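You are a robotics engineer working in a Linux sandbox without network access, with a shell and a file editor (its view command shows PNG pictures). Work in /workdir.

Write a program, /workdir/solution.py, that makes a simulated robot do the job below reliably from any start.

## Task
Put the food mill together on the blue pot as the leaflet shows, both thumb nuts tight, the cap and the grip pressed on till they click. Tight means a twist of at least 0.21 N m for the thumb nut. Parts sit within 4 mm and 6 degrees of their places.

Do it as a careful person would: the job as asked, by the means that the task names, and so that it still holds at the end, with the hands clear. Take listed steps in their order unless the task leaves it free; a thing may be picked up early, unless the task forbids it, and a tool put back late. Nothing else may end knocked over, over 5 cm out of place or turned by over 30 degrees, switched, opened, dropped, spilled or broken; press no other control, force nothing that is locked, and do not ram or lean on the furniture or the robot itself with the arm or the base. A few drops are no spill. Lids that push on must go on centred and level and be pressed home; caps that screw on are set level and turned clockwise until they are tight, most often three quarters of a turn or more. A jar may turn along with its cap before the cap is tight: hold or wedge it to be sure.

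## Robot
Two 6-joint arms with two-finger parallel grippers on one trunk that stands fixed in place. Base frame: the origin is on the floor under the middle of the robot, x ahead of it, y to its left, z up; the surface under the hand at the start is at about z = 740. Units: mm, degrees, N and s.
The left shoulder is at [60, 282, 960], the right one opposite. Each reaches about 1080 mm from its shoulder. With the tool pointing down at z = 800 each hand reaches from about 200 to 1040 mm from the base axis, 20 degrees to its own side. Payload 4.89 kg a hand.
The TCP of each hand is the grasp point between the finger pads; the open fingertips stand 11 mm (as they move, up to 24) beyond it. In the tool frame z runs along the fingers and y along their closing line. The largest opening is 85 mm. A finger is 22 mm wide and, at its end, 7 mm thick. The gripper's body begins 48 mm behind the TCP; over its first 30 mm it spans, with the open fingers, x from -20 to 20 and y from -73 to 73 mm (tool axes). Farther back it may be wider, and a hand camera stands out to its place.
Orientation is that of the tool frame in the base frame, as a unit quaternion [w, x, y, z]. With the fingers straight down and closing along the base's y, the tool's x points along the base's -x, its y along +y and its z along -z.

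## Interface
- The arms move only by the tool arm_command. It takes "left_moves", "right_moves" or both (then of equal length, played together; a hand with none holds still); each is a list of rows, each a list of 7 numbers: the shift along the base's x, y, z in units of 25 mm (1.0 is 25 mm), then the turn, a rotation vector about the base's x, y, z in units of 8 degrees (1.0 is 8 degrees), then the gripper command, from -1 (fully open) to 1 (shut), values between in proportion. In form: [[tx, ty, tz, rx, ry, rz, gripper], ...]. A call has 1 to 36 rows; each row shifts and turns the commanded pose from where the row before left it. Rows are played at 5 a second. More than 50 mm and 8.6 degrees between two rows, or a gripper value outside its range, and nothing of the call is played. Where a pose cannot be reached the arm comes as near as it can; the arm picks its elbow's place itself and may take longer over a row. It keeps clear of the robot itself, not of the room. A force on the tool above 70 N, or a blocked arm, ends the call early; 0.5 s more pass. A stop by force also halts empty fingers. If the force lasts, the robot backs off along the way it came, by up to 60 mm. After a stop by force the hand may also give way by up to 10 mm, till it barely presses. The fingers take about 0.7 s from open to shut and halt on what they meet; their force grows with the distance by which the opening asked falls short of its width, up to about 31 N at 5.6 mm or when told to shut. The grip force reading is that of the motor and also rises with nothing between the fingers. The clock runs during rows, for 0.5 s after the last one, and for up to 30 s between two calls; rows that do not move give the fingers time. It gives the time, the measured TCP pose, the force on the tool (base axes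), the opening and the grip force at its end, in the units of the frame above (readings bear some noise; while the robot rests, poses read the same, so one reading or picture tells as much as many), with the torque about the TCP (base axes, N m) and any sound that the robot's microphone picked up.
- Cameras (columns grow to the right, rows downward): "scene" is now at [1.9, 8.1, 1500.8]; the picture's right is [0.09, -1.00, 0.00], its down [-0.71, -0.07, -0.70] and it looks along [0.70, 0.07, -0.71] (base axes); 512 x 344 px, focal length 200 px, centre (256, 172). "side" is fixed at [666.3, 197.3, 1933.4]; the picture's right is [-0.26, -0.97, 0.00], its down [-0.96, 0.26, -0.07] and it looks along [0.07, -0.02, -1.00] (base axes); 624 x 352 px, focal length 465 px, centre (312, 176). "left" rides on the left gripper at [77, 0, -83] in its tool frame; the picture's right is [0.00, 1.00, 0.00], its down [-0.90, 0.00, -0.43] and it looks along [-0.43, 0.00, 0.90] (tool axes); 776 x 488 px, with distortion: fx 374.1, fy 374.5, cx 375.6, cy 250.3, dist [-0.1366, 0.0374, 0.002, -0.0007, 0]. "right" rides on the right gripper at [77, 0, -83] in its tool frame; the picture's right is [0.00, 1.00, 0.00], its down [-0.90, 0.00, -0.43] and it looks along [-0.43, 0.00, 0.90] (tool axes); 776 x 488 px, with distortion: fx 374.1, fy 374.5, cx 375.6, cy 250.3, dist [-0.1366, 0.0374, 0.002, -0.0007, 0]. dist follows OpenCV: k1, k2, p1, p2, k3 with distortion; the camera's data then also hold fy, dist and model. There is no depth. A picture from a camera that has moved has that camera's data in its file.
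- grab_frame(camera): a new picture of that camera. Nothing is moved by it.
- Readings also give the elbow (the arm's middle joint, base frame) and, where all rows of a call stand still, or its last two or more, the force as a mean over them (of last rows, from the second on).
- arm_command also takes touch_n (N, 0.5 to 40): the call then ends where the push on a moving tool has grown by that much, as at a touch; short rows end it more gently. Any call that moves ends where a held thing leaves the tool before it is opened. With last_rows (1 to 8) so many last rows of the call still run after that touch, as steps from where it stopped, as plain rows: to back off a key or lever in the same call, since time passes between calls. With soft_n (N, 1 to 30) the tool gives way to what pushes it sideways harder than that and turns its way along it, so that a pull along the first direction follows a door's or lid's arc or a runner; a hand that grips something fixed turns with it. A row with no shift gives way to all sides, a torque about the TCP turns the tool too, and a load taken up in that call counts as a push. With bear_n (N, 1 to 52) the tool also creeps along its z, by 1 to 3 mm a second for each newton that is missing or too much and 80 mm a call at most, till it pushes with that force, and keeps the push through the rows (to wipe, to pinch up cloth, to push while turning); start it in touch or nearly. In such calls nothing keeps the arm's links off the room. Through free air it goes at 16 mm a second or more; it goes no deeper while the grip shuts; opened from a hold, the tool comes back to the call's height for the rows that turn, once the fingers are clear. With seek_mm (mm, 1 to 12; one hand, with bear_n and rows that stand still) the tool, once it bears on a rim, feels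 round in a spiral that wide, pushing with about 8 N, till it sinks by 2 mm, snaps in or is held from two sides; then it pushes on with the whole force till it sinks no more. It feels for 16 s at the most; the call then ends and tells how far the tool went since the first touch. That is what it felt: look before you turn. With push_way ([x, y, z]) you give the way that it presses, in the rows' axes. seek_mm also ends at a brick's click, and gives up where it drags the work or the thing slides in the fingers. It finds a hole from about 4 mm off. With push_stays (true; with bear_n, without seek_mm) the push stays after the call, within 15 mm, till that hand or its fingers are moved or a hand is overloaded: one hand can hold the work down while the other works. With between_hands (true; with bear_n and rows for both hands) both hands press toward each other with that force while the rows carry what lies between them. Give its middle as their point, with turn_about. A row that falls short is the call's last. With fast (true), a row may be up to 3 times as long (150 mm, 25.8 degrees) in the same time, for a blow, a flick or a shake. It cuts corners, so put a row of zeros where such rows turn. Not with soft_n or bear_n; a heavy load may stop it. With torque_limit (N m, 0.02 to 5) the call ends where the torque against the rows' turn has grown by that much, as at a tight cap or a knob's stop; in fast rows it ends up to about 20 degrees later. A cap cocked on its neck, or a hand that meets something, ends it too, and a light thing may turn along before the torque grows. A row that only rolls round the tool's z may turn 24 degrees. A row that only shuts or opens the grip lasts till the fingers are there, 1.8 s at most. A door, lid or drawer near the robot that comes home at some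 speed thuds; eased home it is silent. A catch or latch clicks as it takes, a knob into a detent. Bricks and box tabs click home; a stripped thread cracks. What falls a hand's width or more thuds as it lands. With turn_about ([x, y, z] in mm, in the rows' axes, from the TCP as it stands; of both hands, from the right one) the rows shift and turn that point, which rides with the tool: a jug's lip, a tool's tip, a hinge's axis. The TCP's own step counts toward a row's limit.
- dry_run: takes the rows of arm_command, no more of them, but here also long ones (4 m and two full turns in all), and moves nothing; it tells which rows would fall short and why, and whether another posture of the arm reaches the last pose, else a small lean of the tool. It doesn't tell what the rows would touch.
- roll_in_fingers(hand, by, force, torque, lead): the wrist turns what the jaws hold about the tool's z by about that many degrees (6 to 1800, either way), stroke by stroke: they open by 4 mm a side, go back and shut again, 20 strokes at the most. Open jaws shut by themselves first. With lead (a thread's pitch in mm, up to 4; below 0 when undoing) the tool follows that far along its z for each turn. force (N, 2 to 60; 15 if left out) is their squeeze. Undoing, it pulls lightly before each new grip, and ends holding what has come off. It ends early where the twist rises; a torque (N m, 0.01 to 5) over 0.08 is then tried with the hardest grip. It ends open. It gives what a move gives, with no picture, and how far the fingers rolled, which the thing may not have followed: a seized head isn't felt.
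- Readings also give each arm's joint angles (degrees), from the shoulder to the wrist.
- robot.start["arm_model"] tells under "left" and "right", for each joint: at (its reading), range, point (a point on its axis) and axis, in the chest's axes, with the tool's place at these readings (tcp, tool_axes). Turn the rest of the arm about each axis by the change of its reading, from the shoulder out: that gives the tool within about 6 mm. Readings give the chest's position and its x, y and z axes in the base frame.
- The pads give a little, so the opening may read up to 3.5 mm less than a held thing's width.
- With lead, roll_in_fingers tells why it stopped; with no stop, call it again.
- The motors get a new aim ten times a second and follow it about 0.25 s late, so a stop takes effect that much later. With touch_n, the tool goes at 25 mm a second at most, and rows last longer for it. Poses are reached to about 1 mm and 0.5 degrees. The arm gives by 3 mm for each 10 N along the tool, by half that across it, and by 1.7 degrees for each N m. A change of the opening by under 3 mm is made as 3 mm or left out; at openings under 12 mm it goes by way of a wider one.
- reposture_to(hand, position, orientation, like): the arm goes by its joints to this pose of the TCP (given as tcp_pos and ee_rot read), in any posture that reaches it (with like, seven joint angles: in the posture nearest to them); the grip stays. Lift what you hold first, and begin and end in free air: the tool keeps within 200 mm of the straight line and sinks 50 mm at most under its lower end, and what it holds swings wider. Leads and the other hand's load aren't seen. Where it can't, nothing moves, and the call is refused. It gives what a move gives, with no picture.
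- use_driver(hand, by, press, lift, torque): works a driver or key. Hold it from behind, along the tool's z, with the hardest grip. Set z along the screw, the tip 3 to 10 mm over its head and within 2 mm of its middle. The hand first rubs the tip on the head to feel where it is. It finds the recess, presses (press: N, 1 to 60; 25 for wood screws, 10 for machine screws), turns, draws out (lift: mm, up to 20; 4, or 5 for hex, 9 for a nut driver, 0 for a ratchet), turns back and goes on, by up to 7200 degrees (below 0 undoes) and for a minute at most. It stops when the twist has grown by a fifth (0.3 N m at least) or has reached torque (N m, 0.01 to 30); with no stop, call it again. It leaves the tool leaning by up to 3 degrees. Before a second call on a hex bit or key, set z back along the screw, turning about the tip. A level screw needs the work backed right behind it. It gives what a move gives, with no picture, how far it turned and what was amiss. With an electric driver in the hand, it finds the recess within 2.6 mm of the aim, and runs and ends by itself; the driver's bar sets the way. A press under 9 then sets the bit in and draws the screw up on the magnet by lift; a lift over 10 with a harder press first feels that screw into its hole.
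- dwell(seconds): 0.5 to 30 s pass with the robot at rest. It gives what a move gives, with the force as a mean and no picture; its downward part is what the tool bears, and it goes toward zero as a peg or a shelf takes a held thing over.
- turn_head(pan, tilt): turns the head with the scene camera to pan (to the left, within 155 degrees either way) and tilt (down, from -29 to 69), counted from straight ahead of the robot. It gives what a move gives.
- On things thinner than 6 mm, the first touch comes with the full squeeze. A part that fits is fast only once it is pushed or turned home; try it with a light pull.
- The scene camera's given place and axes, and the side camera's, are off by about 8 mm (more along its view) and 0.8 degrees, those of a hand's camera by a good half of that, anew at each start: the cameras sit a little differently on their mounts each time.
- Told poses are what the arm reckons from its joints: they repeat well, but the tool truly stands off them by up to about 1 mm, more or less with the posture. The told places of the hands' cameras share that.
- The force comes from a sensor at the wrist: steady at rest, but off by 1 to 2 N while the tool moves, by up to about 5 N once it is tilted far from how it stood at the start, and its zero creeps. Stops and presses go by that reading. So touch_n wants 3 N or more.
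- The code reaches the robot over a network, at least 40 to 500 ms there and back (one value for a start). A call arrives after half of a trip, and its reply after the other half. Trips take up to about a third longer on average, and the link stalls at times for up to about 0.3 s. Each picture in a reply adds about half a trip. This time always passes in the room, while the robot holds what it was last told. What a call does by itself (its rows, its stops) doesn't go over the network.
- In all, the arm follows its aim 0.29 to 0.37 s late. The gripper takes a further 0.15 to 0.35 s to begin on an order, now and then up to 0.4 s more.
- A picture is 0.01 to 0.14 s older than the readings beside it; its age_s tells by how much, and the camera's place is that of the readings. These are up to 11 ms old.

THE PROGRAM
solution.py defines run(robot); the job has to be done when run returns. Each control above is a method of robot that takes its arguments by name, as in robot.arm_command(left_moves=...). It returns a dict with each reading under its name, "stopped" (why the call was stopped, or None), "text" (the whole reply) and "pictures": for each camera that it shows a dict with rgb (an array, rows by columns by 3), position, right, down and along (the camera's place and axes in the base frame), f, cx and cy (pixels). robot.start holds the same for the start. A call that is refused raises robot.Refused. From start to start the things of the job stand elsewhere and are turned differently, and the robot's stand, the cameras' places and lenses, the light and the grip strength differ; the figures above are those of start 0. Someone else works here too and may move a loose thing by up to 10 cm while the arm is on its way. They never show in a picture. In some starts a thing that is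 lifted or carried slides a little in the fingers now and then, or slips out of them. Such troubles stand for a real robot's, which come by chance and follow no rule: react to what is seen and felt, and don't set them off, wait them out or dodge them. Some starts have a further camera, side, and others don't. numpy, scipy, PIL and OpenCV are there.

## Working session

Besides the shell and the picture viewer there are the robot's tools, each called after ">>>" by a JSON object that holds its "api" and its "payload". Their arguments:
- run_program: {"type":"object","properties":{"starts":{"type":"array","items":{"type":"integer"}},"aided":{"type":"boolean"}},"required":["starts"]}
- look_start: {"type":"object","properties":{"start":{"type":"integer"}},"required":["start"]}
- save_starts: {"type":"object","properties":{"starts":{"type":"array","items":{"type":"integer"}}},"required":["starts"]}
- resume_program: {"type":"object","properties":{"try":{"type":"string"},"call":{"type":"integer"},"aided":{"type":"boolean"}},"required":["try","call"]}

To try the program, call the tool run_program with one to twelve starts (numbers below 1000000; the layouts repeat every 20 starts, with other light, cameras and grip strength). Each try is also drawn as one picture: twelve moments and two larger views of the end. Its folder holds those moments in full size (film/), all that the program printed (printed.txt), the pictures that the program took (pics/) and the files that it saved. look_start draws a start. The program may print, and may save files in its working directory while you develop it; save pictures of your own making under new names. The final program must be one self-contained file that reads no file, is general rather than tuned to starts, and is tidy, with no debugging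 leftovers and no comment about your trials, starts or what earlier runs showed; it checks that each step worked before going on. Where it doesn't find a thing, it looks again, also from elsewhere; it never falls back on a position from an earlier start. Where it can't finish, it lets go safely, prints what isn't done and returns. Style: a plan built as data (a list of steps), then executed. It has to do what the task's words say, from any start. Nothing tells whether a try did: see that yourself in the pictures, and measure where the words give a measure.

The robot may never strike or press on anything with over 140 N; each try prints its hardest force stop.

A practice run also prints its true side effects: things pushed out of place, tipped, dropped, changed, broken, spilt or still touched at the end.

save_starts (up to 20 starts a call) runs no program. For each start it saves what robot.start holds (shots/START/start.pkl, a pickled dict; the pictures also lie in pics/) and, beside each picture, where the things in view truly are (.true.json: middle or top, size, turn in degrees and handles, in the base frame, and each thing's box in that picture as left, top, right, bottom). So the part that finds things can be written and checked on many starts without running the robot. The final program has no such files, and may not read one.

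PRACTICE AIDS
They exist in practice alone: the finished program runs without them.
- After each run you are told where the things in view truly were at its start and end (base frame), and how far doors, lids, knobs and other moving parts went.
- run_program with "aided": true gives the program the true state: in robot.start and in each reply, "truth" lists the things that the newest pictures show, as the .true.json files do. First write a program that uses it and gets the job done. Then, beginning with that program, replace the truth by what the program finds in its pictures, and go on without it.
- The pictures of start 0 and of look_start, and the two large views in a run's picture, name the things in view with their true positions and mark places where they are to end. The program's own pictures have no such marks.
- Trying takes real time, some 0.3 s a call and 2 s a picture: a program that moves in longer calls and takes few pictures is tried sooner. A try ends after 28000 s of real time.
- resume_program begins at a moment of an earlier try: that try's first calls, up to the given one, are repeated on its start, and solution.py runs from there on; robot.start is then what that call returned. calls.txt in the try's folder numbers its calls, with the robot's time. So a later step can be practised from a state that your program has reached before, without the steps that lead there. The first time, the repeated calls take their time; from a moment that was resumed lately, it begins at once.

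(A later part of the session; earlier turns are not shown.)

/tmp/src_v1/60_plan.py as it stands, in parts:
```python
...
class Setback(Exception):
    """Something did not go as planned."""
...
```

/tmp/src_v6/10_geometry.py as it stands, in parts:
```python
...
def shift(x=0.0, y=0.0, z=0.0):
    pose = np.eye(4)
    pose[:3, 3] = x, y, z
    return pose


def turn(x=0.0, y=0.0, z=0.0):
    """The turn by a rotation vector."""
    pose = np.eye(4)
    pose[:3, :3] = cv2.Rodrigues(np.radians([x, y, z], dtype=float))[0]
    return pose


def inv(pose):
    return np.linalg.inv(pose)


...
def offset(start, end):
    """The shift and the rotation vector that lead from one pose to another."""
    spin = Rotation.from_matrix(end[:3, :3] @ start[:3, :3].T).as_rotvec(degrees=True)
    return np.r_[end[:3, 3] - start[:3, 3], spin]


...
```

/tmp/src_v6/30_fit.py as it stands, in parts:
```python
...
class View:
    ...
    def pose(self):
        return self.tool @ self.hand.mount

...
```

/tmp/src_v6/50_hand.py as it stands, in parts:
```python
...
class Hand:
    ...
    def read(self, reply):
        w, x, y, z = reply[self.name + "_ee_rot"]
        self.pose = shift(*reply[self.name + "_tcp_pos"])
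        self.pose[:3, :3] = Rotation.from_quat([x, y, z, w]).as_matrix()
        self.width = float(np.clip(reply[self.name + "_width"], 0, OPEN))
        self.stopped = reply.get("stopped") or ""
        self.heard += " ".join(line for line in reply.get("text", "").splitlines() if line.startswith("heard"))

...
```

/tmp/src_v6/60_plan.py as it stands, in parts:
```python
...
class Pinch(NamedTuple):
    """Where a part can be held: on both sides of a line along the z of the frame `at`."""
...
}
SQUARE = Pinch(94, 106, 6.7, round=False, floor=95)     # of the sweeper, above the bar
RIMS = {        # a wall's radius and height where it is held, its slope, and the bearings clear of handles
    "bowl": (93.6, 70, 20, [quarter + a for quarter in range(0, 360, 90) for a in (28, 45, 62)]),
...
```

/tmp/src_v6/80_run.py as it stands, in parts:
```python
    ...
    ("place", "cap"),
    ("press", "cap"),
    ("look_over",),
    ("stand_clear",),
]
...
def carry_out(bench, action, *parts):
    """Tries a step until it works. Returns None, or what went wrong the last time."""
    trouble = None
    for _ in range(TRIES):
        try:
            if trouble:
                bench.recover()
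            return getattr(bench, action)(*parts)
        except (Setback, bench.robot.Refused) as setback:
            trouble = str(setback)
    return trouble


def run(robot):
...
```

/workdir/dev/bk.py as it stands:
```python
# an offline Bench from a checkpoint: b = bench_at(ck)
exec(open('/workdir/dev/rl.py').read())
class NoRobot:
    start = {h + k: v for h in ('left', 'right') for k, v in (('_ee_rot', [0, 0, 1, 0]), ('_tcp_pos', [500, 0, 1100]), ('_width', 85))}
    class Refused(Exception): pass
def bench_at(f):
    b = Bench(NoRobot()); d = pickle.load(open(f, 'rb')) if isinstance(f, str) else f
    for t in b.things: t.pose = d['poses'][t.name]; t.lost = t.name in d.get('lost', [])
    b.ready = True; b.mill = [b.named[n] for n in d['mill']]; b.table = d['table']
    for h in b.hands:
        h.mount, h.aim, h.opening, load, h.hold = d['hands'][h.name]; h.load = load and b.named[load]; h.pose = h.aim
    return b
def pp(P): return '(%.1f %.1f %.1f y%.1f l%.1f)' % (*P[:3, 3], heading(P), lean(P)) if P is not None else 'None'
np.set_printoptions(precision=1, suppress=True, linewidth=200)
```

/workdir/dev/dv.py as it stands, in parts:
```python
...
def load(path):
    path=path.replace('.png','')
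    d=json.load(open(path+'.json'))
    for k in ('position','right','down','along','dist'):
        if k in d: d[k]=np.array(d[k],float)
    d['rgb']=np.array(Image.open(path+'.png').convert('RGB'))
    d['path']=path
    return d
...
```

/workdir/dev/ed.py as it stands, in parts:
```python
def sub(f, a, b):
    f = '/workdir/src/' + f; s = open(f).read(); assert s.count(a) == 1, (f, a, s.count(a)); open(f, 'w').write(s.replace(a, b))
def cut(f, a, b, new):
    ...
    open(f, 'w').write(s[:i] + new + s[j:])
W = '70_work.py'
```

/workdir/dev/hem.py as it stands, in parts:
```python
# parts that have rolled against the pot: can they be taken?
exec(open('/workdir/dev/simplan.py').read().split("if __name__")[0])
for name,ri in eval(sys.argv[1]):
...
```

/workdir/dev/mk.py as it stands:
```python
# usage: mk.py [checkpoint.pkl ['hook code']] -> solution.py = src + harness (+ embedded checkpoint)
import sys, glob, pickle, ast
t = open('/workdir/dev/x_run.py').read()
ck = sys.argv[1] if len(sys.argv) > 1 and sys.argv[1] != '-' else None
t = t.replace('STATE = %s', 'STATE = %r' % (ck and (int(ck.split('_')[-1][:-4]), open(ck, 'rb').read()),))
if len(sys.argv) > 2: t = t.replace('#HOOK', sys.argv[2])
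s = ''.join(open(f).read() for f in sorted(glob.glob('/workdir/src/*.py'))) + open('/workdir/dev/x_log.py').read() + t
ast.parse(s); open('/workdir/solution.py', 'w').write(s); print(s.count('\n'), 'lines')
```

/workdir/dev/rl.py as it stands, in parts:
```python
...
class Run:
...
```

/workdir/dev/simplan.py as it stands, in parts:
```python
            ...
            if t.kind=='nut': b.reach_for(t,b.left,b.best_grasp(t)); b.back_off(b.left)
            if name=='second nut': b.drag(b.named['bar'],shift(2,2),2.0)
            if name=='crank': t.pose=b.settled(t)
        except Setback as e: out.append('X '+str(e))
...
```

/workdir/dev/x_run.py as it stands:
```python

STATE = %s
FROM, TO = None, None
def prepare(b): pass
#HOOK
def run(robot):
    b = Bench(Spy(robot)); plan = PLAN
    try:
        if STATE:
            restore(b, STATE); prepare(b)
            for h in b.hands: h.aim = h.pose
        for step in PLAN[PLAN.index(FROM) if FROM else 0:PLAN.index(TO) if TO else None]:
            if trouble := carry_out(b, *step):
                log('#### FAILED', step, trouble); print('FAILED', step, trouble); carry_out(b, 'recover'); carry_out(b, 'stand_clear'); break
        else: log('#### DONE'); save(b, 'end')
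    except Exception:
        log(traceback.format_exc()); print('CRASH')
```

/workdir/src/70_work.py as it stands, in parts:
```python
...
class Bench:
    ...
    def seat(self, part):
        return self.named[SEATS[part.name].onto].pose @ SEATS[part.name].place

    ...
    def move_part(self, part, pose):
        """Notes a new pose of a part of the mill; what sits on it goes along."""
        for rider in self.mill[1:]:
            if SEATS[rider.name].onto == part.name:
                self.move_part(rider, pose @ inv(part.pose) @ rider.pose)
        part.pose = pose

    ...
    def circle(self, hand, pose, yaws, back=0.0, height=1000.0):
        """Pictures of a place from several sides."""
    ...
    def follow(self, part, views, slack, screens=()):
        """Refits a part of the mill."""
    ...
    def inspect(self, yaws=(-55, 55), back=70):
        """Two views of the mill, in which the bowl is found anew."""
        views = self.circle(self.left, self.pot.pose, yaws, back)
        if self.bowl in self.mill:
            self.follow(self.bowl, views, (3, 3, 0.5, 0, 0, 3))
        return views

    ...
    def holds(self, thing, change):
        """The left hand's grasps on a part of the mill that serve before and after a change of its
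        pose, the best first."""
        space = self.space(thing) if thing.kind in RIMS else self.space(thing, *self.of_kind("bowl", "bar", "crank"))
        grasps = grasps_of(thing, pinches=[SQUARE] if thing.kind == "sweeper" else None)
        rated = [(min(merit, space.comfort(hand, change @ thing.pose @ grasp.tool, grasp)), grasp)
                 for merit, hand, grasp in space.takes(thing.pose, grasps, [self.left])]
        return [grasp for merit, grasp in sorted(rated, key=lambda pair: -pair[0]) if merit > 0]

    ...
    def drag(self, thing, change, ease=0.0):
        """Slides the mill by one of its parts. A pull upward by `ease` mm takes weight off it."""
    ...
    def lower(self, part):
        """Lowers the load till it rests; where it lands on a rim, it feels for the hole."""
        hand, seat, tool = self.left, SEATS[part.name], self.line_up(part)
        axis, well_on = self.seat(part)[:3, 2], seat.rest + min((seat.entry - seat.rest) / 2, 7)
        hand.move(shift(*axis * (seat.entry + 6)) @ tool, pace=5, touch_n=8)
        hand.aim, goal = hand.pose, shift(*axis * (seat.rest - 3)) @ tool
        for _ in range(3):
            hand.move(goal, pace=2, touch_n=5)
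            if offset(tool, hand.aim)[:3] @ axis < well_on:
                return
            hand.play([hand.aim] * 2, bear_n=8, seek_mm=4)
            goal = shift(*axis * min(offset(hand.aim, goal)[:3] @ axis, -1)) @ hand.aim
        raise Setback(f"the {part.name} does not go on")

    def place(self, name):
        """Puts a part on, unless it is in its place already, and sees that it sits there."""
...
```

```bash
cd /workdir; awk '/^== true_up/{p=1} /^== turn_straight/{p=0} p' runs/020_start4010/log.txt | cut -c1-200 | head -70
```

```text
== true_up  
260 t966  l 20 [ 41 177  1]  -> [ 833.   368.6 1000.8] F [0.  0.3 1. ] T -0.03 -0.04 0.01 w 85.1 
261 look left nut[839.0, 361.0, 888.0] y138.0 t0 nut[834.0, 141.0, 888.0] y91.0 t0
262 t972  l 24 [  0 -240  -1]  -> [ 833.1  129.2 1000.2] F [-0.2  0.7  0.5] T -0.10 -0.04 0.01 w 85.1 
263 look left nut[839.0, 361.0, 888.0] y138.0 t0 nut[834.0, 141.0, 888.0] y91.0 t0
    fit bowl (836.2 250.4 788.3 y-91.1 l0.0) moved [0.2 0.1 0.3 0.  0.  0.1] sup 0.84
    fit pot (834.8 249.9 739.9 y-88.3 l0.0) moved [-1.3 -0.5  0.   0.   0.   0.4] sup 0.72
== drag bar 
== reach_for bar tilt 0
264 t978  l 25 [ 4 121 -35]  -> [837.6 248.7 965.2] F [-0.1  0.7  1.2] T -0.11 -0.02 0.02 w 44.6 
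265 look left bar[836.0, 250.0, 877.0] y-91.0 t0
    fit bar (835.7 249.9 868.3 y-91.3 l0.0) moved [-1.3 -0.   0.   0.   0.  -0.2] sup 0.84
    tint bar -0.20 0.34 0.35 factor 0.74
266 t980  l 1 [ -1  1 -15]  -> [836.  250.4 950.6] F [-0.5  0.4  1.5] T -0.05 -0.08 0.01 w 44.6 
267 t983  l 12 [ 0 -1 -56] touch_n=6 -> [835.9 250.2 893.5] F [-0.5  0.9  1.3] T -0.10 -0.10 0.02 w 44.6 
268 t985  l 3 [0 0 0]  -> [835.9 250.2 893.7] F [0.5 0.8 1. ] T -0.09 0.02 0.04 w 24.1 
269 t987  l 4 [-2 -1 1]  -> [834.9 249.8 893.6] F [0.1 0.1 1.2] T -0.14 0.13 -0.04 w 24.1 
270 t988  l 1 [0 0 0]  -> [834.9 249.8 893.6] F [0.4 0.  0.8] T -0.01 0.17 -0.02 w 24.1 
271 t989  l 1 [0 0 0]  -> [833.8 249.7 893.8] F [1.7 1.1 0.3] T -0.12 0.15 0.02 w 24.1 
272 t990  l 1 [0 0 0]  -> [833.8 249.7 893.7] F [1.4 1.3 0.8] T 0.02 0.21 -0.03 w 24.1 
273 t991  l 1 [0 0 0]  -> [834.2 249.7 893.7] F [-1.6  0.1  1.2] T -0.03 0.10 0.01 w 24.1 
274 t994  l 3 [0 0 0]  -> [834.7 250.  894.4] F [-0.1  0.9  0.7] T -0.12 -0.02 0.03 w 42.9 
275 t995  l 5 [ 0 0 70]  -> [834.3 249.8 964.4] F [-0.4  0.8  0.8] T -0.13 -0.08 -0.01 w 42.9 
276 t997  l 6 [ 1 120 36]  -> [834.6 369.5 999.6] F [-0.2  0.4  0.8] T -0.05 -0.03 0.01 w 85.1 
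277 look left bar[835.0, 249.0, 877.0] y-88.0 t0
278 t1003  l 24 [  1 -240  1]  -> [ 835.2  130.8 1000.2] F [-0.1  1.1  0.4] T -0.14 -0.06 0.03 w 85.1 
279 look left bar[835.0, 249.0, 877.0] y-88.0 t0
    fit bowl (834.5 250.1 788.3 y-88.1 l0.0) moved [-0.3  0.2  0.   0.   0.   0.2] sup 0.85
    fit pot (834.8 250.0 739.9 y-88.4 l0.0) moved [ 0.3 -0.1  0.   0.   0.  -0.2] sup 0.71
```

```bash
cd /workdir; export OMP_NUM_THREADS=1 OPENBLAS_NUM_THREADS=1; cat > dev/ends.py <<'EOF'
# truth at the end of true_up and at the end of the run against the program's own estimates
exec(open('/workdir/dev/bk.py').read())
w=lambda a,s:(a+s/2)%s-s/2
def tr(R,n,name):
    for k in sorted(R.truth,reverse=True):
        if k<=n:
            for t in R.truth[k]:
                if t['name']==name: return np.array([*t['centre'][:2],t['yaw']])
rows=[]
for d in sorted(sum((glob.glob('/workdir/runs/%s_*'%b) for b in sys.argv[1:]),[])):
    ck=glob.glob(d+'/ck_end_*'); ts=sorted(glob.glob(d+'/ck_turn_straight*'))
    if not ck: continue
    R=Run(d); n1=int(ts[0].split('_')[-1][:-4]); n2=int(ck[0].split('_')[-1][:-4]); S=pickle.load(open(ts[0],'rb'))['poses']; E=pickle.load(open(ck[0],'rb'))['poses']
    est=offset(S['pot'],S['bowl'])[[0,1,5]]; est2=offset(E['pot'],E['bowl'])[[0,1,5]]
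    out=[]
    for n in (n1,n2):
        p=tr(R,n,'blue enamel pot'); ax=np.mean([tr(R,n,x)[:2] for x in ('cross bar','sieve disc','spiral sweeper')],0); bar=tr(R,n,'cross bar')
        out+=[*(ax-p[:2]),w(bar[2]-p[2],180)]
    cr=tr(R,n2,'red crank'); sw=tr(R,n2,'spiral sweeper'); p=tr(R,n2,'blue enamel pot')
    L=open(d+'/log.txt').read(); drags=L.count('== drag bar')
    rows.append([*est,*out,*est2,w(cr[2]-p[2],180),w(sw[2]-p[2],180)])
    print(d[-4:],drags,'est',est,'true',np.array(out[:3]),'| end true',np.array(out[3:]),'est',est2,'crank',w(cr[2]-p[2],180),'sw',w(sw[2]-p[2],180))
rows=np.array(rows); np.set_printoptions(precision=2); print('mean',rows.mean(0)); print('sd  ',rows.std(0)); print('err',(rows[:,3:6]-rows[:,:3]).mean(0),(rows[:,3:6]-rows[:,:3]).std(0))
EOF
python3 dev/ends.py 019 020 021
```

```text
3008 1 est [ 0.7  0.5 -0.5] true [0.  1.3 0. ] | end true [0.7 2.3 0. ] est [ 1.1  1.8 -0.3] crank 0.0 sw 1.0
3010 1 est [-0.7 -0.7  0.4] true [-1.7  0.   1. ] | end true [-1.7  0.   1. ] est [-0.9 -0.4  0.3] crank 2.0 sw 2.0
3011 1 est [-0.5  0.6  0. ] true [-0.3 -0.3  0. ] | end true [ 0.  -0.7  0. ] est [-1.   0.5 -0.1] crank 0.0 sw 0.0
3012 1 est [-0.2  1.1  0.3] true [-0.7  1.7  0. ] | end true [-0.3  2.   0. ] est [-0.3  1.2  0.3] crank 3.0 sw 3.0
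3013 1 est [ 0.2 -1.2  0.2] true [ 0.7 -0.7  1. ] | end true [ 0.7 -0.7  1. ] est [-0.3 -1.1  0.2] crank 0.0 sw 0.0
3014 2 est [-0.1 -0.4  0.2] true [-0.7 -0.3  0. ] | end true [-1.  -0.7  0. ] est [-0.9  0.2  0.1] crank -1.0 sw 0.0
3015 1 est [0.2 0.6 0.3] true [0.  0.7 1. ] | end true [0.  0.7 1. ] est [0.1 0.4 0.3] crank 1.0 sw 0.0
3016 3 est [-1.1  0.5 -0.2] true [-2.3  1.   0. ] | end true [-3.3  1.7  0. ] est [-1.9  1.1 -0.4] crank 1.0 sw 2.0
3017 2 est [-0.1  0.  -0.1] true [0.  0.7 1. ] | end true [0.  0.7 1. ] est [ 0.  -0.4 -0.1] crank 1.0 sw 1.0
3018 2 est [-0.4  1.7  0. ] true [-1.3  2.3 -1. ] | end true [-1.3  3.  -1. ] est [-1.   2.4  0.1] crank 0.0 sw 0.0
3019 1 est [0.5 0.3 0. ] true [-0.3  0.   0. ] | end true [-0.3  0.   0. ] est [0.2 0.5 0.1] crank 1.0 sw 1.0
4000 2 est [-0.   0.4 -0. ] true [-0.7  0.7  0. ] | end true [1.7 2.  0. ] est [-0.6  0.   0.1] crank 0.0 sw 1.0
4001 1 est [-0.9  0.  -0.8] true [-1.  -0.3 -1. ] | end true [-1.  -0.3 -1. ] est [-0.5 -0.1 -0.7] crank -2.0 sw -2.0
4002 1 est [ 0.4  0.3 -0.4] true [ 0.3 -0.7  0. ] | end true [ 0.7 -0.3  0. ] est [ 0.3  0.2 -0.4] crank 1.0 sw 1.0
4003 1 est [ 0.4  0.1 -0.1] true [0.7 0.3 0. ] | end true [1.  0.3 0. ] est [ 0.5  0.3 -0.1] crank 2.0 sw 2.0
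4004 1 est [0.5 0.1 0.1] true [0.7 0.7 0. ] | end true [1.  1.7 0. ] est [0.7 1.3 0.2] crank -2.0 sw -2.0
4006 3 est [ 0.8 -0.3 -0.2] true [ 1.  -1.3  0. ] | end true [ 1.  -1.3  0. ] est [ 0.6 -0.2 -0.2] crank 0.0 sw -1.0
4007 1 est [ 0.2  0.2 -0.3] true [ 1.7 -0.3  0. ] | end true [ 1.7 -0.7  0. ] est [ 0.1  0.1 -0.4] crank 0.0 sw 0.0
4008 1 est [ 0.9 -0.8 -0.2] true [ 0.7 -0.3  0. ] | end true [0.7 0.  0. ] est [ 0.8 -0.4 -0.2] crank 0.0 sw 0.0
4009 1 est [-0.5  0.1  0.1] true [-0.7  0.   0. ] | end true [-0.7  0.   0. ] est [-0.3 -0.3  0.1] crank 2.0 sw 2.0
4010 1 est [-0.3  0.1  0.3] true [ 0.3 -0.3  0. ] | end true [ 0.  -0.7  0. ] est [-0.3  0.1  0.3] crank 1.0 sw 1.0
4011 1 est [-0.4  0.2 -0.5] true [-1.  1. -1.] | end true [-1.   1.3 -1. ] est [-0.3 -0.  -0.5] crank 0.0 sw 0.0
5000 1 est [-0.5  0.4 -0.4] true [-0.3  0.   0. ] | end true [ 0.  -0.3  0. ] est [-0.4  0.5 -0.4] crank -1.0 sw 0.0
5002 1 est [ 0.2 -0.1 -0.5] true [-0.3  0.   0. ] | end true [-0.3 -0.3  0. ] est [ 0.2 -0.3 -0.5] crank -1.0 sw -1.0
5012 1 est [-0.2  0.1  0.2] true [-1.  0.  1.] | end true [-1.3 -2.   2. ] est [-0.7 -2.   1.3] crank 3.0 sw 2.0
5013 1 est [ 0.6 -0.1 -0.1] true [0.3 0.  0. ] | end true [ 0.7 -0.3  0. ] est [ 0.5 -0.2 -0.2] crank -1.0 sw 0.0
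5017 1 est [ 0.1  0.3 -0.2] true [-0.3  0.7  1. ] | end true [-1.  -0.3  2. ] est [-0.4 -1.   0.8] crank -2.0 sw -1.0
mean [-0.01  0.15 -0.1  -0.23  0.23  0.11 -0.14  0.26  0.19 -0.16  0.15 -0.02  0.3   0.44]
sd   [0.52 0.56 0.3  0.85 0.77 0.57 1.1  1.18 0.72 0.66 0.88 0.41 1.36 1.23]
err [-0.22  0.08  0.21] [0.57 0.54 0.49]
```

```bash
cd /workdir; python3 - <<'EOF'
def sub(p,a,b):
    p='/workdir/src/'+p; s=open(p).read(); assert s.count(a)==1,(p,a,s.count(a)); open(p,'w').write(s.replace(a,b))
sub('60_plan.py','''SQUARE = Pinch(94, 106, 6.7, round=False, floor=95)     # of the sweeper, above the bar
''','''BUILT_IN = {        # pinches in the mill: on the sweeper's square, and on the bar across from the crank
    "sweeper": [Pinch(94, 106, 6.7, round=False, floor=95)], "bar": [Pinch(0, 10, 24, round=False, at=shift(-45))],
}
''')
sub('70_work.py','''pinches=[SQUARE] if thing.kind == "sweeper" else None)''','''pinches=BUILT_IN.get(thing.kind))''')
sub('70_work.py','''        for _ in range(3):
            self.follow(part, self.inspect(), (0.7, 0.7, 0, 0.3, 0.3, 4))
            yaw = offset(part.pose, self.seat(part))[5]
            if abs(yaw) < 2.5:
                return
            goal = part.pose @ turn(z=yaw)
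            self.drag(part, goal @ inv(part.pose))
            self.move_part(part, goal)
''','''        for limit in (1.0, 1.3, 1.8, 2.5, 4.0):
            self.follow(part, self.inspect(), (0.7, 0.7, 0, 0.3, 0.3, 4))
            yaw = offset(part.pose, self.seat(part))[5]
            if abs(yaw) < limit:
                return
            goal = part.pose @ turn(z=yaw)
            self.drag(part, goal @ inv(part.pose))
            self.move_part(part, goal)
        raise Setback(f"the {name} does not turn straight")
''')
sub('80_run.py','''    ("press", "cap"),
''','''    ("press", "cap"),
    ("true_up",),
''')
sub('80_run.py','''            trouble = str(setback)
    return trouble
''','''            trouble = str(setback)
            print(f"At {' '.join([action, *parts])}: {trouble}.")
    return trouble
''')
EOF
for f in runs/019_*/log.txt runs/020_*/log.txt; do awk '/^== turn_straight/{p=1} /^== place crank/{p=0} p' $f | grep -E "fit sweeper|== drag" | sed -E 's/.*fit sweeper \(.* y([-0-9.]+) .*sup (.*)/\1(\2)/' | tr '\n' ' '; echo; done | head -30
```

```text
-103.0(0.78) 

-85.6(0.88) 
-88.1(0.88) 
-96.2(0.83) 
-95.1(0.88) 
-87.4(0.83) == drag sweeper  -87.3(0.85) -89.8(0.76) 
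-83.0(0.87) == drag sweeper  -82.9(0.78) -86.6(0.88) 
-81.6(0.86) 
-101.7(0.82) 
-92.5(0.77) 
-86.5(0.89) 
-87.8(0.87) 
-88.9(0.85) 
-90.2(0.89) 
-91.5(0.86) 
-98.7(0.71) 
-92.7(0.88) 
-99.8(0.84) 
-90.0(0.90) 
-110.9(0.83) 
-84.9(0.84) 
-87.0(0.84) 
-90.2(0.80) 
```

```bash
cd /workdir; export OMP_NUM_THREADS=1 OPENBLAS_NUM_THREADS=1; python3 - <<'EOF'
p='/workdir/dev/simplan.py'; s=open(p).read()
s=s.replace("""            if name=='second nut': b.drag(b.named['bar'],shift(2,2),2.0)
""","""            if name in('second nut','cap'): out.append('h%d'%len(b.holds(b.named['bar'],shift(2,2)))); b.drag(b.named['bar'],shift(2,2),2.0); b.inspect=lambda *a,**k:None; b.circle(b.left,b.pot.pose,(-90,90),120)
            if name=='second nut': s_=b.named['sweeper']; b.drag(s_,s_.pose@turn(z=2)@inv(s_.pose))
""")
open(p,'w').write(s)
EOF
python3 dev/simplan.py 'range(0,10)' 2 > /tmp/sp_a.txt 2>&1 & python3 dev/simplan.py 'range(10,20)' 2 > /tmp/sp_b.txt 2>&1; wait; cat /tmp/sp_a.txt /tmp/sp_b.txt | sed -E 's/^([0-9]+:).*(bar:L fir:L)/\1/' | cut -c1-220
```

```text
0: sec:L h2 bar:L swe:L cra:L gri:L45 gri:L cap:L h2 bar:L 19s
1: sec:L h2 bar:L swe:L cra:L gri:R45 gri:L cap:L h2 bar:L 18s
2: sec:L h2 bar:L swe:L cra:L gri:R45 gri:L cap:L h2 bar:L 21s
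3: sec:L h2 bar:L swe:L cra:L gri:R45 gri:L cap:L h2 bar:L 24s
4: sec:L h2 bar:L swe:L cra:L gri:R45 gri:L cap:L h2 bar:L 24s
5: sec:L h2 bar:L swe:L cra:L gri:R45 gri:L cap:L h2 bar:L 15s
6: sec:L h2 bar:L swe:L cra:L gri:L45 gri:L cap:L h2 bar:L 23s
7: sec:L h2 bar:L swe:L cra:L gri:L49 gri:L cap:L h2 bar:L 26s
8: sec:L h2 bar:L swe:L cra:L gri:L45 gri:L cap:R cap:L h2 bar:L 30s
9: sec:L h2 bar:L swe:L cra:L gri:R15 gri:R69 gri:L cap:L h2 bar:L 28s
10: sec:L h2 bar:L swe:L cra:L gri:R45 gri:L cap:L h2 bar:L 18s
11: sec:L h2 bar:L swe:L cra:L gri:L49 gri:L cap:L h2 bar:L 23s
12: sec:L h2 bar:L swe:L cra:L gri:L49 gri:L cap:L h2 bar:L 22s
13: sec:L h2 bar:L swe:L cra:L gri:R45 gri:L cap:L h2 bar:L 19s
14: sec:L h2 bar:L swe:L cra:L gri:L45 gri:L cap:L35 cap:L h2 bar:L 26s
15: sec:L h2 bar:L swe:L cra:L gri:R45 gri:L cap:L h2 bar:L 21s
16: sec:L h2 bar:L swe:L cra:L gri:L45 gri:L cap:L h2 bar:L 19s
17: sec:L h2 bar:L swe:L cra:L gri:L cap:L h2 bar:L 30s
18: sec:L h2 bar:L swe:L cra:R cra:L gri:L45 gri:L cap:L h2 bar:L 20s
19: sec:L h2 bar:L swe:L cra:L gri:L cap:L h2 bar:L 23s
```

```bash
cd /workdir; python3 dev/mk.py -
```

```text
2158 lines
```

>>> {"api": "run_program", "payload": {"starts": [7012,7013,7014,7015,7016,7017,7018,7019,7000,7001,7007,7010], "aided": true}}

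```text
start 7012: the program ran to its end; ended at 1168 s after 343 calls; force stops 0; side effects: none; picture: runs/023_start7012/film.png
truly, at the start (base frame, mm): blue enamel pot middle [875.0, 236.0, 783.0], turned -100.0 degrees; food mill bowl middle [841.0, 593.0, 790.0], turned -52.0 degrees; sieve disc middle [909.0, -5.0, 751.0], turned 170.0 degrees; spiral sweeper middle [861.0, -221.0, 798.0], turned 11.0 degrees; coil spring middle [646.0, 175.0, 754.0], turned 127.0 degrees; white collar middle [688.0, 348.0, 746.0], turned -38.0 degrees; cross bar middle [751.0, -89.0, 748.0], turned -87.0 degrees; red crank middle [663.0, -44.0, 758.0], turned 154.0 degrees; thumb nut middle [698.0, 277.0, 748.0], turned 156.0 degrees; thumb nut middle [723.0, 181.0, 748.0], turned 21.0 degrees; wooden grip middle [618.0, 64.0, 754.0], turned 167.0 degrees; red cap middle [725.0, 73.0, 749.0], turned 21.0 degrees
truly, at the end (base frame, mm): blue enamel pot middle [876.0, 236.0, 783.0], turned -100.0 degrees; food mill bowl middle [832.0, 243.0, 840.0], turned -100.0 degrees; sieve disc middle [877.0, 236.0, 804.0], turned -17.0 degrees; spiral sweeper middle [877.0, 236.0, 854.0], turned -100.0 degrees; coil spring middle [878.0, 236.0, 843.0], turned 151.0 degrees; white collar middle [878.0, 237.0, 863.0], turned -17.0 degrees; cross bar middle [877.0, 236.0, 877.0], turned 81.0 degrees; red crank middle [872.0, 201.0, 902.0], turned -100.0 degrees; thumb nut middle [895.0, 344.0, 888.0], turned -173.0 degrees; thumb nut middle [858.0, 127.0, 888.0], turned 21.0 degrees; wooden grip middle [865.0, 166.0, 917.0], turned 54.0 degrees; red cap middle [878.0, 236.0, 911.0], turned 36.0 degrees
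At place disc: the fingers missed the disc.

start 7013: the program ran to its end; ended at 1093 s after 316 calls; force stops 0; side effects: none; picture: runs/023_start7013/film.png
truly, at the start (base frame, mm): blue enamel pot middle [796.0, 301.0, 783.0], turned -96.0 degrees; food mill bowl middle [836.0, 639.0, 790.0], turned 167.0 degrees; sieve disc middle [863.0, 51.0, 752.0], turned -104.0 degrees; spiral sweeper middle [886.0, -120.0, 798.0], turned -12.0 degrees; coil spring middle [576.0, 381.0, 754.0], turned 133.0 degrees; white collar middle [659.0, 205.0, 746.0], turned 22.0 degrees; cross bar middle [694.0, 0.0, 748.0], turned -78.0 degrees; red crank middle [580.0, 44.0, 758.0], turned 0.0 degrees; thumb nut middle [641.0, 498.0, 748.0], turned 21.0 degrees; thumb nut middle [619.0, -92.0, 748.0], turned 8.0 degrees; wooden grip middle [590.0, 215.0, 754.0], turned -74.0 degrees; red cap middle [665.0, 411.0, 749.0], turned 10.0 degrees
truly, at the end (base frame, mm): blue enamel pot middle [795.0, 301.0, 783.0], turned -95.0 degrees; food mill bowl middle [750.0, 305.0, 840.0], turned -96.0 degrees; sieve disc middle [795.0, 301.0, 804.0], turned -79.0 degrees; spiral sweeper middle [795.0, 301.0, 854.0], turned -96.0 degrees; coil spring middle [795.0, 301.0, 843.0], turned 127.0 degrees; white collar middle [794.0, 301.0, 863.0], turned 47.0 degrees; cross bar middle [795.0, 301.0, 877.0], turned 85.0 degrees; red crank middle [791.0, 265.0, 902.0], turned -96.0 degrees; thumb nut middle [784.0, 191.0, 888.0], turned -40.0 degrees; thumb nut middle [806.0, 410.0, 888.0], turned 42.0 degrees; wooden grip middle [787.0, 230.0, 916.0], turned 178.0 degrees; red cap middle [795.0, 301.0, 911.0], turned 36.0 degrees
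At place cap: the cap is not where it was.

start 7014: the program ran to its end; ended at 1104 s after 317 calls; force stops 0; side effects: none; picture: runs/023_start7014/film.png
truly, at the start (base frame, mm): blue enamel pot middle [794.0, 219.0, 783.0], turned -90.0 degrees; food mill bowl middle [786.0, 552.0, 790.0], turned 116.0 degrees; sieve disc middle [825.0, -3.0, 752.0], turned -78.0 degrees; spiral sweeper middle [812.0, -178.0, 798.0], turned 34.0 degrees; coil spring middle [573.0, 403.0, 754.0], turned -127.0 degrees; white collar middle [661.0, 317.0, 746.0], turned 79.0 degrees; cross bar middle [660.0, -124.0, 748.0], turned -77.0 degrees; red crank middle [574.0, -226.0, 758.0], turned 76.0 degrees; thumb nut middle [660.0, 119.0, 748.0], turned 130.0 degrees; thumb nut middle [598.0, 110.0, 748.0], turned -142.0 degrees; wooden grip middle [574.0, -113.0, 754.0], turned -159.0 degrees; red cap middle [966.0, 217.0, 749.0], turned -110.0 degrees
truly, at the end (base frame, mm): blue enamel pot middle [793.0, 219.0, 783.0], turned -91.0 degrees; food mill bowl middle [749.0, 219.0, 840.0], turned -91.0 degrees; sieve disc middle [794.0, 219.0, 804.0], turned -53.0 degrees; spiral sweeper middle [794.0, 219.0, 854.0], turned -91.0 degrees; coil spring middle [793.0, 219.0, 843.0], turned -156.0 degrees; white collar middle [793.0, 219.0, 863.0], turned 49.0 degrees; cross bar middle [794.0, 218.0, 877.0], turned -91.0 degrees; red crank middle [793.0, 183.0, 902.0], turned -91.0 degrees; thumb nut middle [795.0, 328.0, 888.0], turned -57.0 degrees; thumb nut middle [793.0, 108.0, 888.0], turned -164.0 degrees; wooden grip middle [792.0, 148.0, 917.0], turned -143.0 degrees; red cap middle [794.0, 219.0, 911.0], turned -78.0 degrees
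At place first nut: the fingers missed the first nut.

start 7015: the program ran to its end; ended at 1199 s after 334 calls; force stops 0; side effects: none; picture: runs/023_start7015/film.png
truly, at the start (base frame, mm): blue enamel pot middle [807.0, 100.0, 783.0], turned -87.0 degrees; food mill bowl middle [802.0, 443.0, 790.0], turned -177.0 degrees; sieve disc middle [800.0, -162.0, 752.0], turned -100.0 degrees; spiral sweeper middle [851.0, -365.0, 798.0], turned -10.0 degrees; coil spring middle [697.0, -95.0, 754.0], turned -124.0 degrees; white collar middle [599.0, -207.0, 746.0], turned 87.0 degrees; cross bar middle [696.0, -376.0, 748.0], turned 105.0 degrees; red crank middle [610.0, -81.0, 758.0], turned -90.0 degrees; thumb nut middle [618.0, 49.0, 748.0], turned -163.0 degrees; thumb nut middle [672.0, -22.0, 748.0], turned 105.0 degrees; wooden grip middle [664.0, -163.0, 754.0], turned -158.0 degrees; red cap middle [533.0, 118.0, 749.0], turned -144.0 degrees
truly, at the end (base frame, mm): blue enamel pot middle [807.0, 101.0, 783.0], turned -87.0 degrees; food mill bowl middle [761.0, 98.0, 840.0], turned -87.0 degrees; sieve disc middle [807.0, 100.0, 804.0], turned 52.0 degrees; spiral sweeper middle [807.0, 100.0, 854.0], turned -88.0 degrees; coil spring middle [807.0, 101.0, 843.0], turned -129.0 degrees; white collar middle [808.0, 100.0, 863.0], turned 120.0 degrees; cross bar middle [807.0, 101.0, 877.0], turned 92.0 degrees; red crank middle [809.0, 65.0, 902.0], turned -88.0 degrees; thumb nut middle [802.0, 210.0, 888.0], turned 152.0 degrees; thumb nut middle [811.0, -9.0, 888.0], turned 97.0 degrees; wooden grip middle [810.0, 30.0, 917.0], turned -170.0 degrees; red cap middle [807.0, 100.0, 911.0], turned -142.0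 degrees
At place sweeper: the sweeper is not where it was.

start 7016: the program ran to its end; ended at 1256 s after 325 calls; force stops 0; side effects: none; picture: runs/023_start7016/film.png
truly, at the start (base frame, mm): blue enamel pot middle [807.0, 175.0, 783.0], turned -83.0 degrees; food mill bowl middle [752.0, 552.0, 790.0], turned 160.0 degrees; sieve disc middle [870.0, -89.0, 752.0], turned -120.0 degrees; spiral sweeper middle [886.0, -263.0, 798.0], turned -88.0 degrees; coil spring middle [640.0, 215.0, 754.0], turned -60.0 degrees; white collar middle [561.0, 241.0, 746.0], turned -125.0 degrees; cross bar middle [715.0, -140.0, 748.0], turned -99.0 degrees; red crank middle [605.0, -266.0, 758.0], turned 115.0 degrees; thumb nut middle [618.0, 287.0, 748.0], turned 146.0 degrees; thumb nut middle [588.0, -22.0, 748.0], turned -179.0 degrees; wooden grip middle [686.0, -338.0, 754.0], turned -114.0 degrees; red cap middle [640.0, -34.0, 749.0], turned 123.0 degrees
truly, at the end (base frame, mm): blue enamel pot middle [808.0, 175.0, 783.0], turned -82.0 degrees; food mill bowl middle [763.0, 169.0, 840.0], turned -82.0 degrees; sieve disc middle [809.0, 176.0, 804.0], turned 28.0 degrees; spiral sweeper middle [809.0, 176.0, 854.0], turned -82.0 degrees; coil spring middle [810.0, 177.0, 843.0], turned 17.0 degrees; white collar middle [810.0, 176.0, 863.0], turned -119.0 degrees; cross bar middle [808.0, 176.0, 877.0], turned -82.0 degrees; red crank middle [815.0, 141.0, 902.0], turned -81.0 degrees; thumb nut middle [824.0, 67.0, 888.0], turned 104.0 degrees; thumb nut middle [794.0, 284.0, 888.0], turned 178.0 degrees; wooden grip middle [820.0, 106.0, 916.0], turned -54.0 degrees; red cap middle [810.0, 176.0, 911.0], turned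 132.0 degrees
At place disc: the disc slipped out of the fingers.
At place spring: the spring slipped out of the fingers.

start 7017: the program ran to its end; ended at 1271 s after 356 calls; force stops 0; side effects: none; picture: runs/023_start7017/film.png
truly, at the start (base frame, mm): blue enamel pot middle [900.0, 149.0, 783.0], turned 86.0 degrees; food mill bowl middle [929.0, 485.0, 790.0], turned -91.0 degrees; sieve disc middle [910.0, -77.0, 752.0], turned -92.0 degrees; spiral sweeper middle [932.0, -228.0, 798.0], turned 0.0 degrees; coil spring middle [733.0, 399.0, 754.0], turned 123.0 degrees; white collar middle [759.0, -35.0, 746.0], turned 102.0 degrees; cross bar middle [774.0, -211.0, 748.0], turned 99.0 degrees; red crank middle [658.0, -42.0, 758.0], turned 102.0 degrees; thumb nut middle [725.0, 158.0, 748.0], turned 12.0 degrees; thumb nut middle [671.0, 139.0, 748.0], turned 13.0 degrees; wooden grip middle [744.0, 57.0, 755.0], turned 50.0 degrees; red cap middle [721.0, 210.0, 749.0], turned -86.0 degrees
truly, at the end (base frame, mm): blue enamel pot middle [871.0, 162.0, 783.0], turned 71.0 degrees; food mill bowl middle [829.0, 177.0, 840.0], turned -109.0 degrees; sieve disc middle [872.0, 163.0, 804.0], turned -108.0 degrees; spiral sweeper middle [873.0, 162.0, 854.0], turned -108.0 degrees; coil spring middle [873.0, 163.0, 843.0], turned 110.0 degrees; white collar middle [872.0, 163.0, 863.0], turned 114.0 degrees; cross bar middle [872.0, 162.0, 877.0], turned -108.0 degrees; red crank middle [862.0, 129.0, 902.0], turned -108.0 degrees; thumb nut middle [837.0, 58.0, 888.0], turned 67.0 degrees; thumb nut middle [907.0, 266.0, 888.0], turned -24.0 degrees; wooden grip middle [851.0, 95.0, 917.0], turned 157.0 degrees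; red cap middle [873.0, 162.0, 911.0], turned -106.0 degrees

start 7018: the program ran to its end; ended at 1324 s after 379 calls; force stops 0; side effects: none; picture: runs/023_start7018/film.png
truly, at the start (base frame, mm): blue enamel pot middle [904.0, 142.0, 783.0], turned -84.0 degrees; food mill bowl middle [1015.0, 456.0, 790.0], turned 0.0 degrees; sieve disc middle [936.0, -100.0, 752.0], turned -111.0 degrees; spiral sweeper middle [934.0, -309.0, 798.0], turned 110.0 degrees; coil spring middle [735.0, 163.0, 754.0], turned 145.0 degrees; white collar middle [688.0, -107.0, 746.0], turned 166.0 degrees; cross bar middle [807.0, -206.0, 748.0], turned -89.0 degrees; red crank middle [728.0, -184.0, 758.0], turned 145.0 degrees; thumb nut middle [693.0, -13.0, 748.0], turned -157.0 degrees; thumb nut middle [775.0, 325.0, 748.0], turned 15.0 degrees; wooden grip middle [675.0, -282.0, 754.0], turned 148.0 degrees; red cap middle [758.0, -66.0, 749.0], turned 6.0 degrees
truly, at the end (base frame, mm): blue enamel pot middle [861.0, 152.0, 783.0], turned -102.0 degrees; food mill bowl middle [815.0, 162.0, 840.0], turned -102.0 degrees; sieve disc middle [859.0, 153.0, 804.0], turned -118.0 degrees; spiral sweeper middle [858.0, 153.0, 854.0], turned -103.0 degrees; coil spring middle [859.0, 153.0, 843.0], turned -140.0 degrees; white collar middle [859.0, 152.0, 863.0], turned -171.0 degrees; cross bar middle [859.0, 153.0, 877.0], turned 78.0 degrees; red crank middle [850.0, 118.0, 902.0], turned -103.0 degrees; thumb nut middle [883.0, 260.0, 888.0], turned -160.0 degrees; thumb nut middle [836.0, 45.0, 888.0], turned -8.0 degrees; wooden grip middle [842.0, 84.0, 917.0], turned -153.0 degrees; red cap middle [858.0, 153.0, 911.0], turned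 25.0 degrees

start 7019: the program ran to its end; ended at 1110 s after 321 calls; force stops 0; side effects: none; picture: runs/023_start7019/film.png
truly, at the start (base frame, mm): blue enamel pot middle [796.0, 217.0, 783.0], turned -89.0 degrees; food mill bowl middle [865.0, 605.0, 790.0], turned 130.0 degrees; sieve disc middle [854.0, -14.0, 752.0], turned -84.0 degrees; spiral sweeper middle [876.0, -177.0, 798.0], turned 172.0 degrees; coil spring middle [696.0, 379.0, 754.0], turned -170.0 degrees; white collar middle [590.0, 125.0, 746.0], turned -44.0 degrees; cross bar middle [719.0, -90.0, 748.0], turned -96.0 degrees; red crank middle [633.0, 15.0, 758.0], turned 100.0 degrees; thumb nut middle [665.0, 189.0, 748.0], turned 156.0 degrees; thumb nut middle [624.0, -97.0, 748.0], turned 10.0 degrees; wooden grip middle [577.0, 254.0, 754.0], turned -170.0 degrees; red cap middle [569.0, -175.0, 749.0], turned -121.0 degrees
truly, at the end (base frame, mm): blue enamel pot middle [795.0, 217.0, 783.0], turned -88.0 degrees; food mill bowl middle [750.0, 216.0, 840.0], turned -88.0 degrees; sieve disc middle [795.0, 217.0, 804.0], turned -54.0 degrees; spiral sweeper middle [795.0, 217.0, 854.0], turned -89.0 degrees; coil spring middle [794.0, 217.0, 843.0], turned -166.0 degrees; white collar middle [795.0, 217.0, 863.0], turned -42.0 degrees; cross bar middle [795.0, 217.0, 877.0], turned -89.0 degrees; red crank middle [797.0, 181.0, 902.0], turned -88.0 degrees; thumb nut middle [798.0, 107.0, 888.0], turned 130.0 degrees; thumb nut middle [792.0, 327.0, 888.0], turned 19.0 degrees; wooden grip middle [799.0, 146.0, 916.0], turned 150.0 degrees; red cap middle [795.0, 217.0, 911.0], turned -85.0 degrees

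start 7000: the program ran to its end; ended at 1091 s after 301 calls; force stops 0; side effects: none; picture: runs/023_start7000/film.png
truly, at the start (base frame, mm): blue enamel pot middle [799.0, 226.0, 783.0], turned -90.0 degrees; food mill bowl middle [873.0, 611.0, 790.0], turned 29.0 degrees; sieve disc middle [830.0, -1.0, 751.0], turned -82.0 degrees; spiral sweeper middle [827.0, -183.0, 798.0], turned -63.0 degrees; coil spring middle [574.0, 88.0, 754.0], turned 18.0 degrees; white collar middle [653.0, 494.0, 746.0], turned -92.0 degrees; cross bar middle [692.0, -80.0, 748.0], turned -82.0 degrees; red crank middle [592.0, -15.0, 758.0], turned 146.0 degrees; thumb nut middle [611.0, 275.0, 748.0], turned 115.0 degrees; thumb nut middle [628.0, 337.0, 748.0], turned -24.0 degrees; wooden grip middle [576.0, -175.0, 755.0], turned 13.0 degrees; red cap middle [558.0, -102.0, 749.0], turned -36.0 degrees
truly, at the end (base frame, mm): blue enamel pot middle [801.0, 223.0, 783.0], turned -92.0 degrees; food mill bowl middle [756.0, 224.0, 840.0], turned -92.0 degrees; sieve disc middle [802.0, 223.0, 804.0], turned -55.0 degrees; spiral sweeper middle [801.0, 222.0, 854.0], turned -92.0 degrees; coil spring middle [801.0, 222.0, 843.0], turned 48.0 degrees; white collar middle [801.0, 222.0, 863.0], turned -121.0 degrees; cross bar middle [801.0, 223.0, 877.0], turned -92.0 degrees; red crank middle [800.0, 187.0, 902.0], turned -92.0 degrees; thumb nut middle [805.0, 333.0, 888.0], turned 92.0 degrees; thumb nut middle [798.0, 113.0, 888.0], turned -79.0 degrees; wooden grip middle [799.0, 151.0, 916.0], turned -131.0 degrees; red cap middle [802.0, 222.0, 911.0], turned -8.0 degrees

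start 7001: the program ran to its end; ended at 1192 s after 312 calls; force stops 0; side effects: none; picture: runs/023_start7001/film.png
truly, at the start (base frame, mm): blue enamel pot middle [808.0, 198.0, 783.0], turned -88.0 degrees; food mill bowl middle [856.0, 571.0, 790.0], turned -172.0 degrees; sieve disc middle [882.0, -73.0, 751.0], turned -142.0 degrees; spiral sweeper middle [865.0, -239.0, 798.0], turned -102.0 degrees; coil spring middle [650.0, 100.0, 754.0], turned -107.0 degrees; white collar middle [596.0, 252.0, 746.0], turned 76.0 degrees; cross bar middle [646.0, -203.0, 748.0], turned -177.0 degrees; red crank middle [602.0, 13.0, 758.0], turned -123.0 degrees; thumb nut middle [690.0, 370.0, 748.0], turned -89.0 degrees; thumb nut middle [664.0, 305.0, 748.0], turned -157.0 degrees; wooden grip middle [547.0, -80.0, 755.0], turned -154.0 degrees; red cap middle [678.0, -4.0, 749.0], turned -143.0 degrees
truly, at the end (base frame, mm): blue enamel pot middle [807.0, 197.0, 783.0], turned -87.0 degrees; food mill bowl middle [762.0, 195.0, 840.0], turned -87.0 degrees; sieve disc middle [808.0, 198.0, 804.0], turned 76.0 degrees; spiral sweeper middle [809.0, 197.0, 854.0], turned -82.0 degrees; coil spring middle [809.0, 198.0, 843.0], turned -67.0 degrees; white collar middle [808.0, 197.0, 863.0], turned 76.0 degrees; cross bar middle [808.0, 198.0, 877.0], turned 93.0 degrees; red crank middle [814.0, 162.0, 902.0], turned -81.0 degrees; thumb nut middle [814.0, 88.0, 888.0], turned -139.0 degrees; thumb nut middle [802.0, 307.0, 888.0], turned -178.0 degrees; wooden grip middle [819.0, 127.0, 916.0], turned -149.0 degrees; red cap middle [809.0, 197.0, 911.0], turned -137.0 degrees
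At place second nut: the fingers missed the second nut.

start 7007: the program ran to its end; ended at 1188 s after 320 calls; force stops 0; side effects: none; picture: runs/023_start7007/film.png
truly, at the start (base frame, mm): blue enamel pot middle [791.0, 257.0, 783.0], turned -90.0 degrees; food mill bowl middle [893.0, 602.0, 790.0], turned -41.0 degrees; sieve disc middle [807.0, 39.0, 752.0], turned -93.0 degrees; spiral sweeper middle [814.0, -201.0, 798.0], turned 11.0 degrees; coil spring middle [666.0, 290.0, 754.0], turned 180.0 degrees; white collar middle [641.0, 346.0, 746.0], turned 15.0 degrees; cross bar middle [686.0, -48.0, 748.0], turned -101.0 degrees; red crank middle [593.0, -136.0, 758.0], turned 90.0 degrees; thumb nut middle [604.0, 257.0, 748.0], turned 101.0 degrees; thumb nut middle [588.0, -33.0, 748.0], turned 157.0 degrees; wooden grip middle [645.0, 143.0, 754.0], turned -166.0 degrees; red cap middle [781.0, -100.0, 749.0], turned 16.0 degrees
truly, at the end (base frame, mm): blue enamel pot middle [790.0, 256.0, 783.0], turned -90.0 degrees; food mill bowl middle [743.0, 256.0, 840.0], turned -90.0 degrees; sieve disc middle [788.0, 256.0, 804.0], turned -62.0 degrees; spiral sweeper middle [788.0, 256.0, 854.0], turned -90.0 degrees; coil spring middle [787.0, 255.0, 843.0], turned -166.0 degrees; white collar middle [787.0, 256.0, 863.0], turned -13.0 degrees; cross bar middle [788.0, 256.0, 877.0], turned -90.0 degrees; red crank middle [787.0, 220.0, 902.0], turned -90.0 degrees; thumb nut middle [788.0, 366.0, 888.0], turned 75.0 degrees; thumb nut middle [788.0, 146.0, 888.0], turned 164.0 degrees; wooden grip middle [787.0, 185.0, 916.0], turned -126.0 degrees; red cap middle [788.0, 256.0, 911.0], turned 49.0 degrees

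start 7010: the program ran to its end; ended at 1065 s after 300 calls; force stops 0; side effects: none; picture: runs/023_start7010/film.png
truly, at the start (base frame, mm): blue enamel pot middle [833.0, 249.0, 783.0], turned -88.0 degrees; food mill bowl middle [747.0, 614.0, 790.0], turned 115.0 degrees; sieve disc middle [768.0, 19.0, 751.0], turned -94.0 degrees; spiral sweeper middle [857.0, -229.0, 798.0], turned -114.0 degrees; coil spring middle [675.0, 269.0, 754.0], turned 149.0 degrees; white collar middle [582.0, 298.0, 746.0], turned -141.0 degrees; cross bar middle [664.0, -12.0, 748.0], turned -88.0 degrees; red crank middle [617.0, 9.0, 758.0], turned -94.0 degrees; thumb nut middle [588.0, 376.0, 748.0], turned 162.0 degrees; thumb nut middle [526.0, -42.0, 748.0], turned 83.0 degrees; wooden grip middle [601.0, -184.0, 754.0], turned -176.0 degrees; red cap middle [579.0, 177.0, 749.0], turned 3.0 degrees
truly, at the end (base frame, mm): blue enamel pot middle [832.0, 248.0, 783.0], turned -87.0 degrees; food mill bowl middle [786.0, 246.0, 840.0], turned -87.0 degrees; sieve disc middle [832.0, 248.0, 804.0], turned -64.0 degrees; spiral sweeper middle [832.0, 248.0, 854.0], turned -87.0 degrees; coil spring middle [832.0, 248.0, 843.0], turned 66.0 degrees; white collar middle [833.0, 248.0, 863.0], turned -137.0 degrees; cross bar middle [832.0, 248.0, 877.0], turned -87.0 degrees; red crank middle [834.0, 212.0, 902.0], turned -87.0 degrees; thumb nut middle [827.0, 358.0, 888.0], turned 136.0 degrees; thumb nut middle [837.0, 138.0, 888.0], turned 82.0 degrees; wooden grip middle [836.0, 177.0, 916.0], turned -175.0 degrees; red cap middle [832.0, 248.0, 911.0], turned 11.0 degrees
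```

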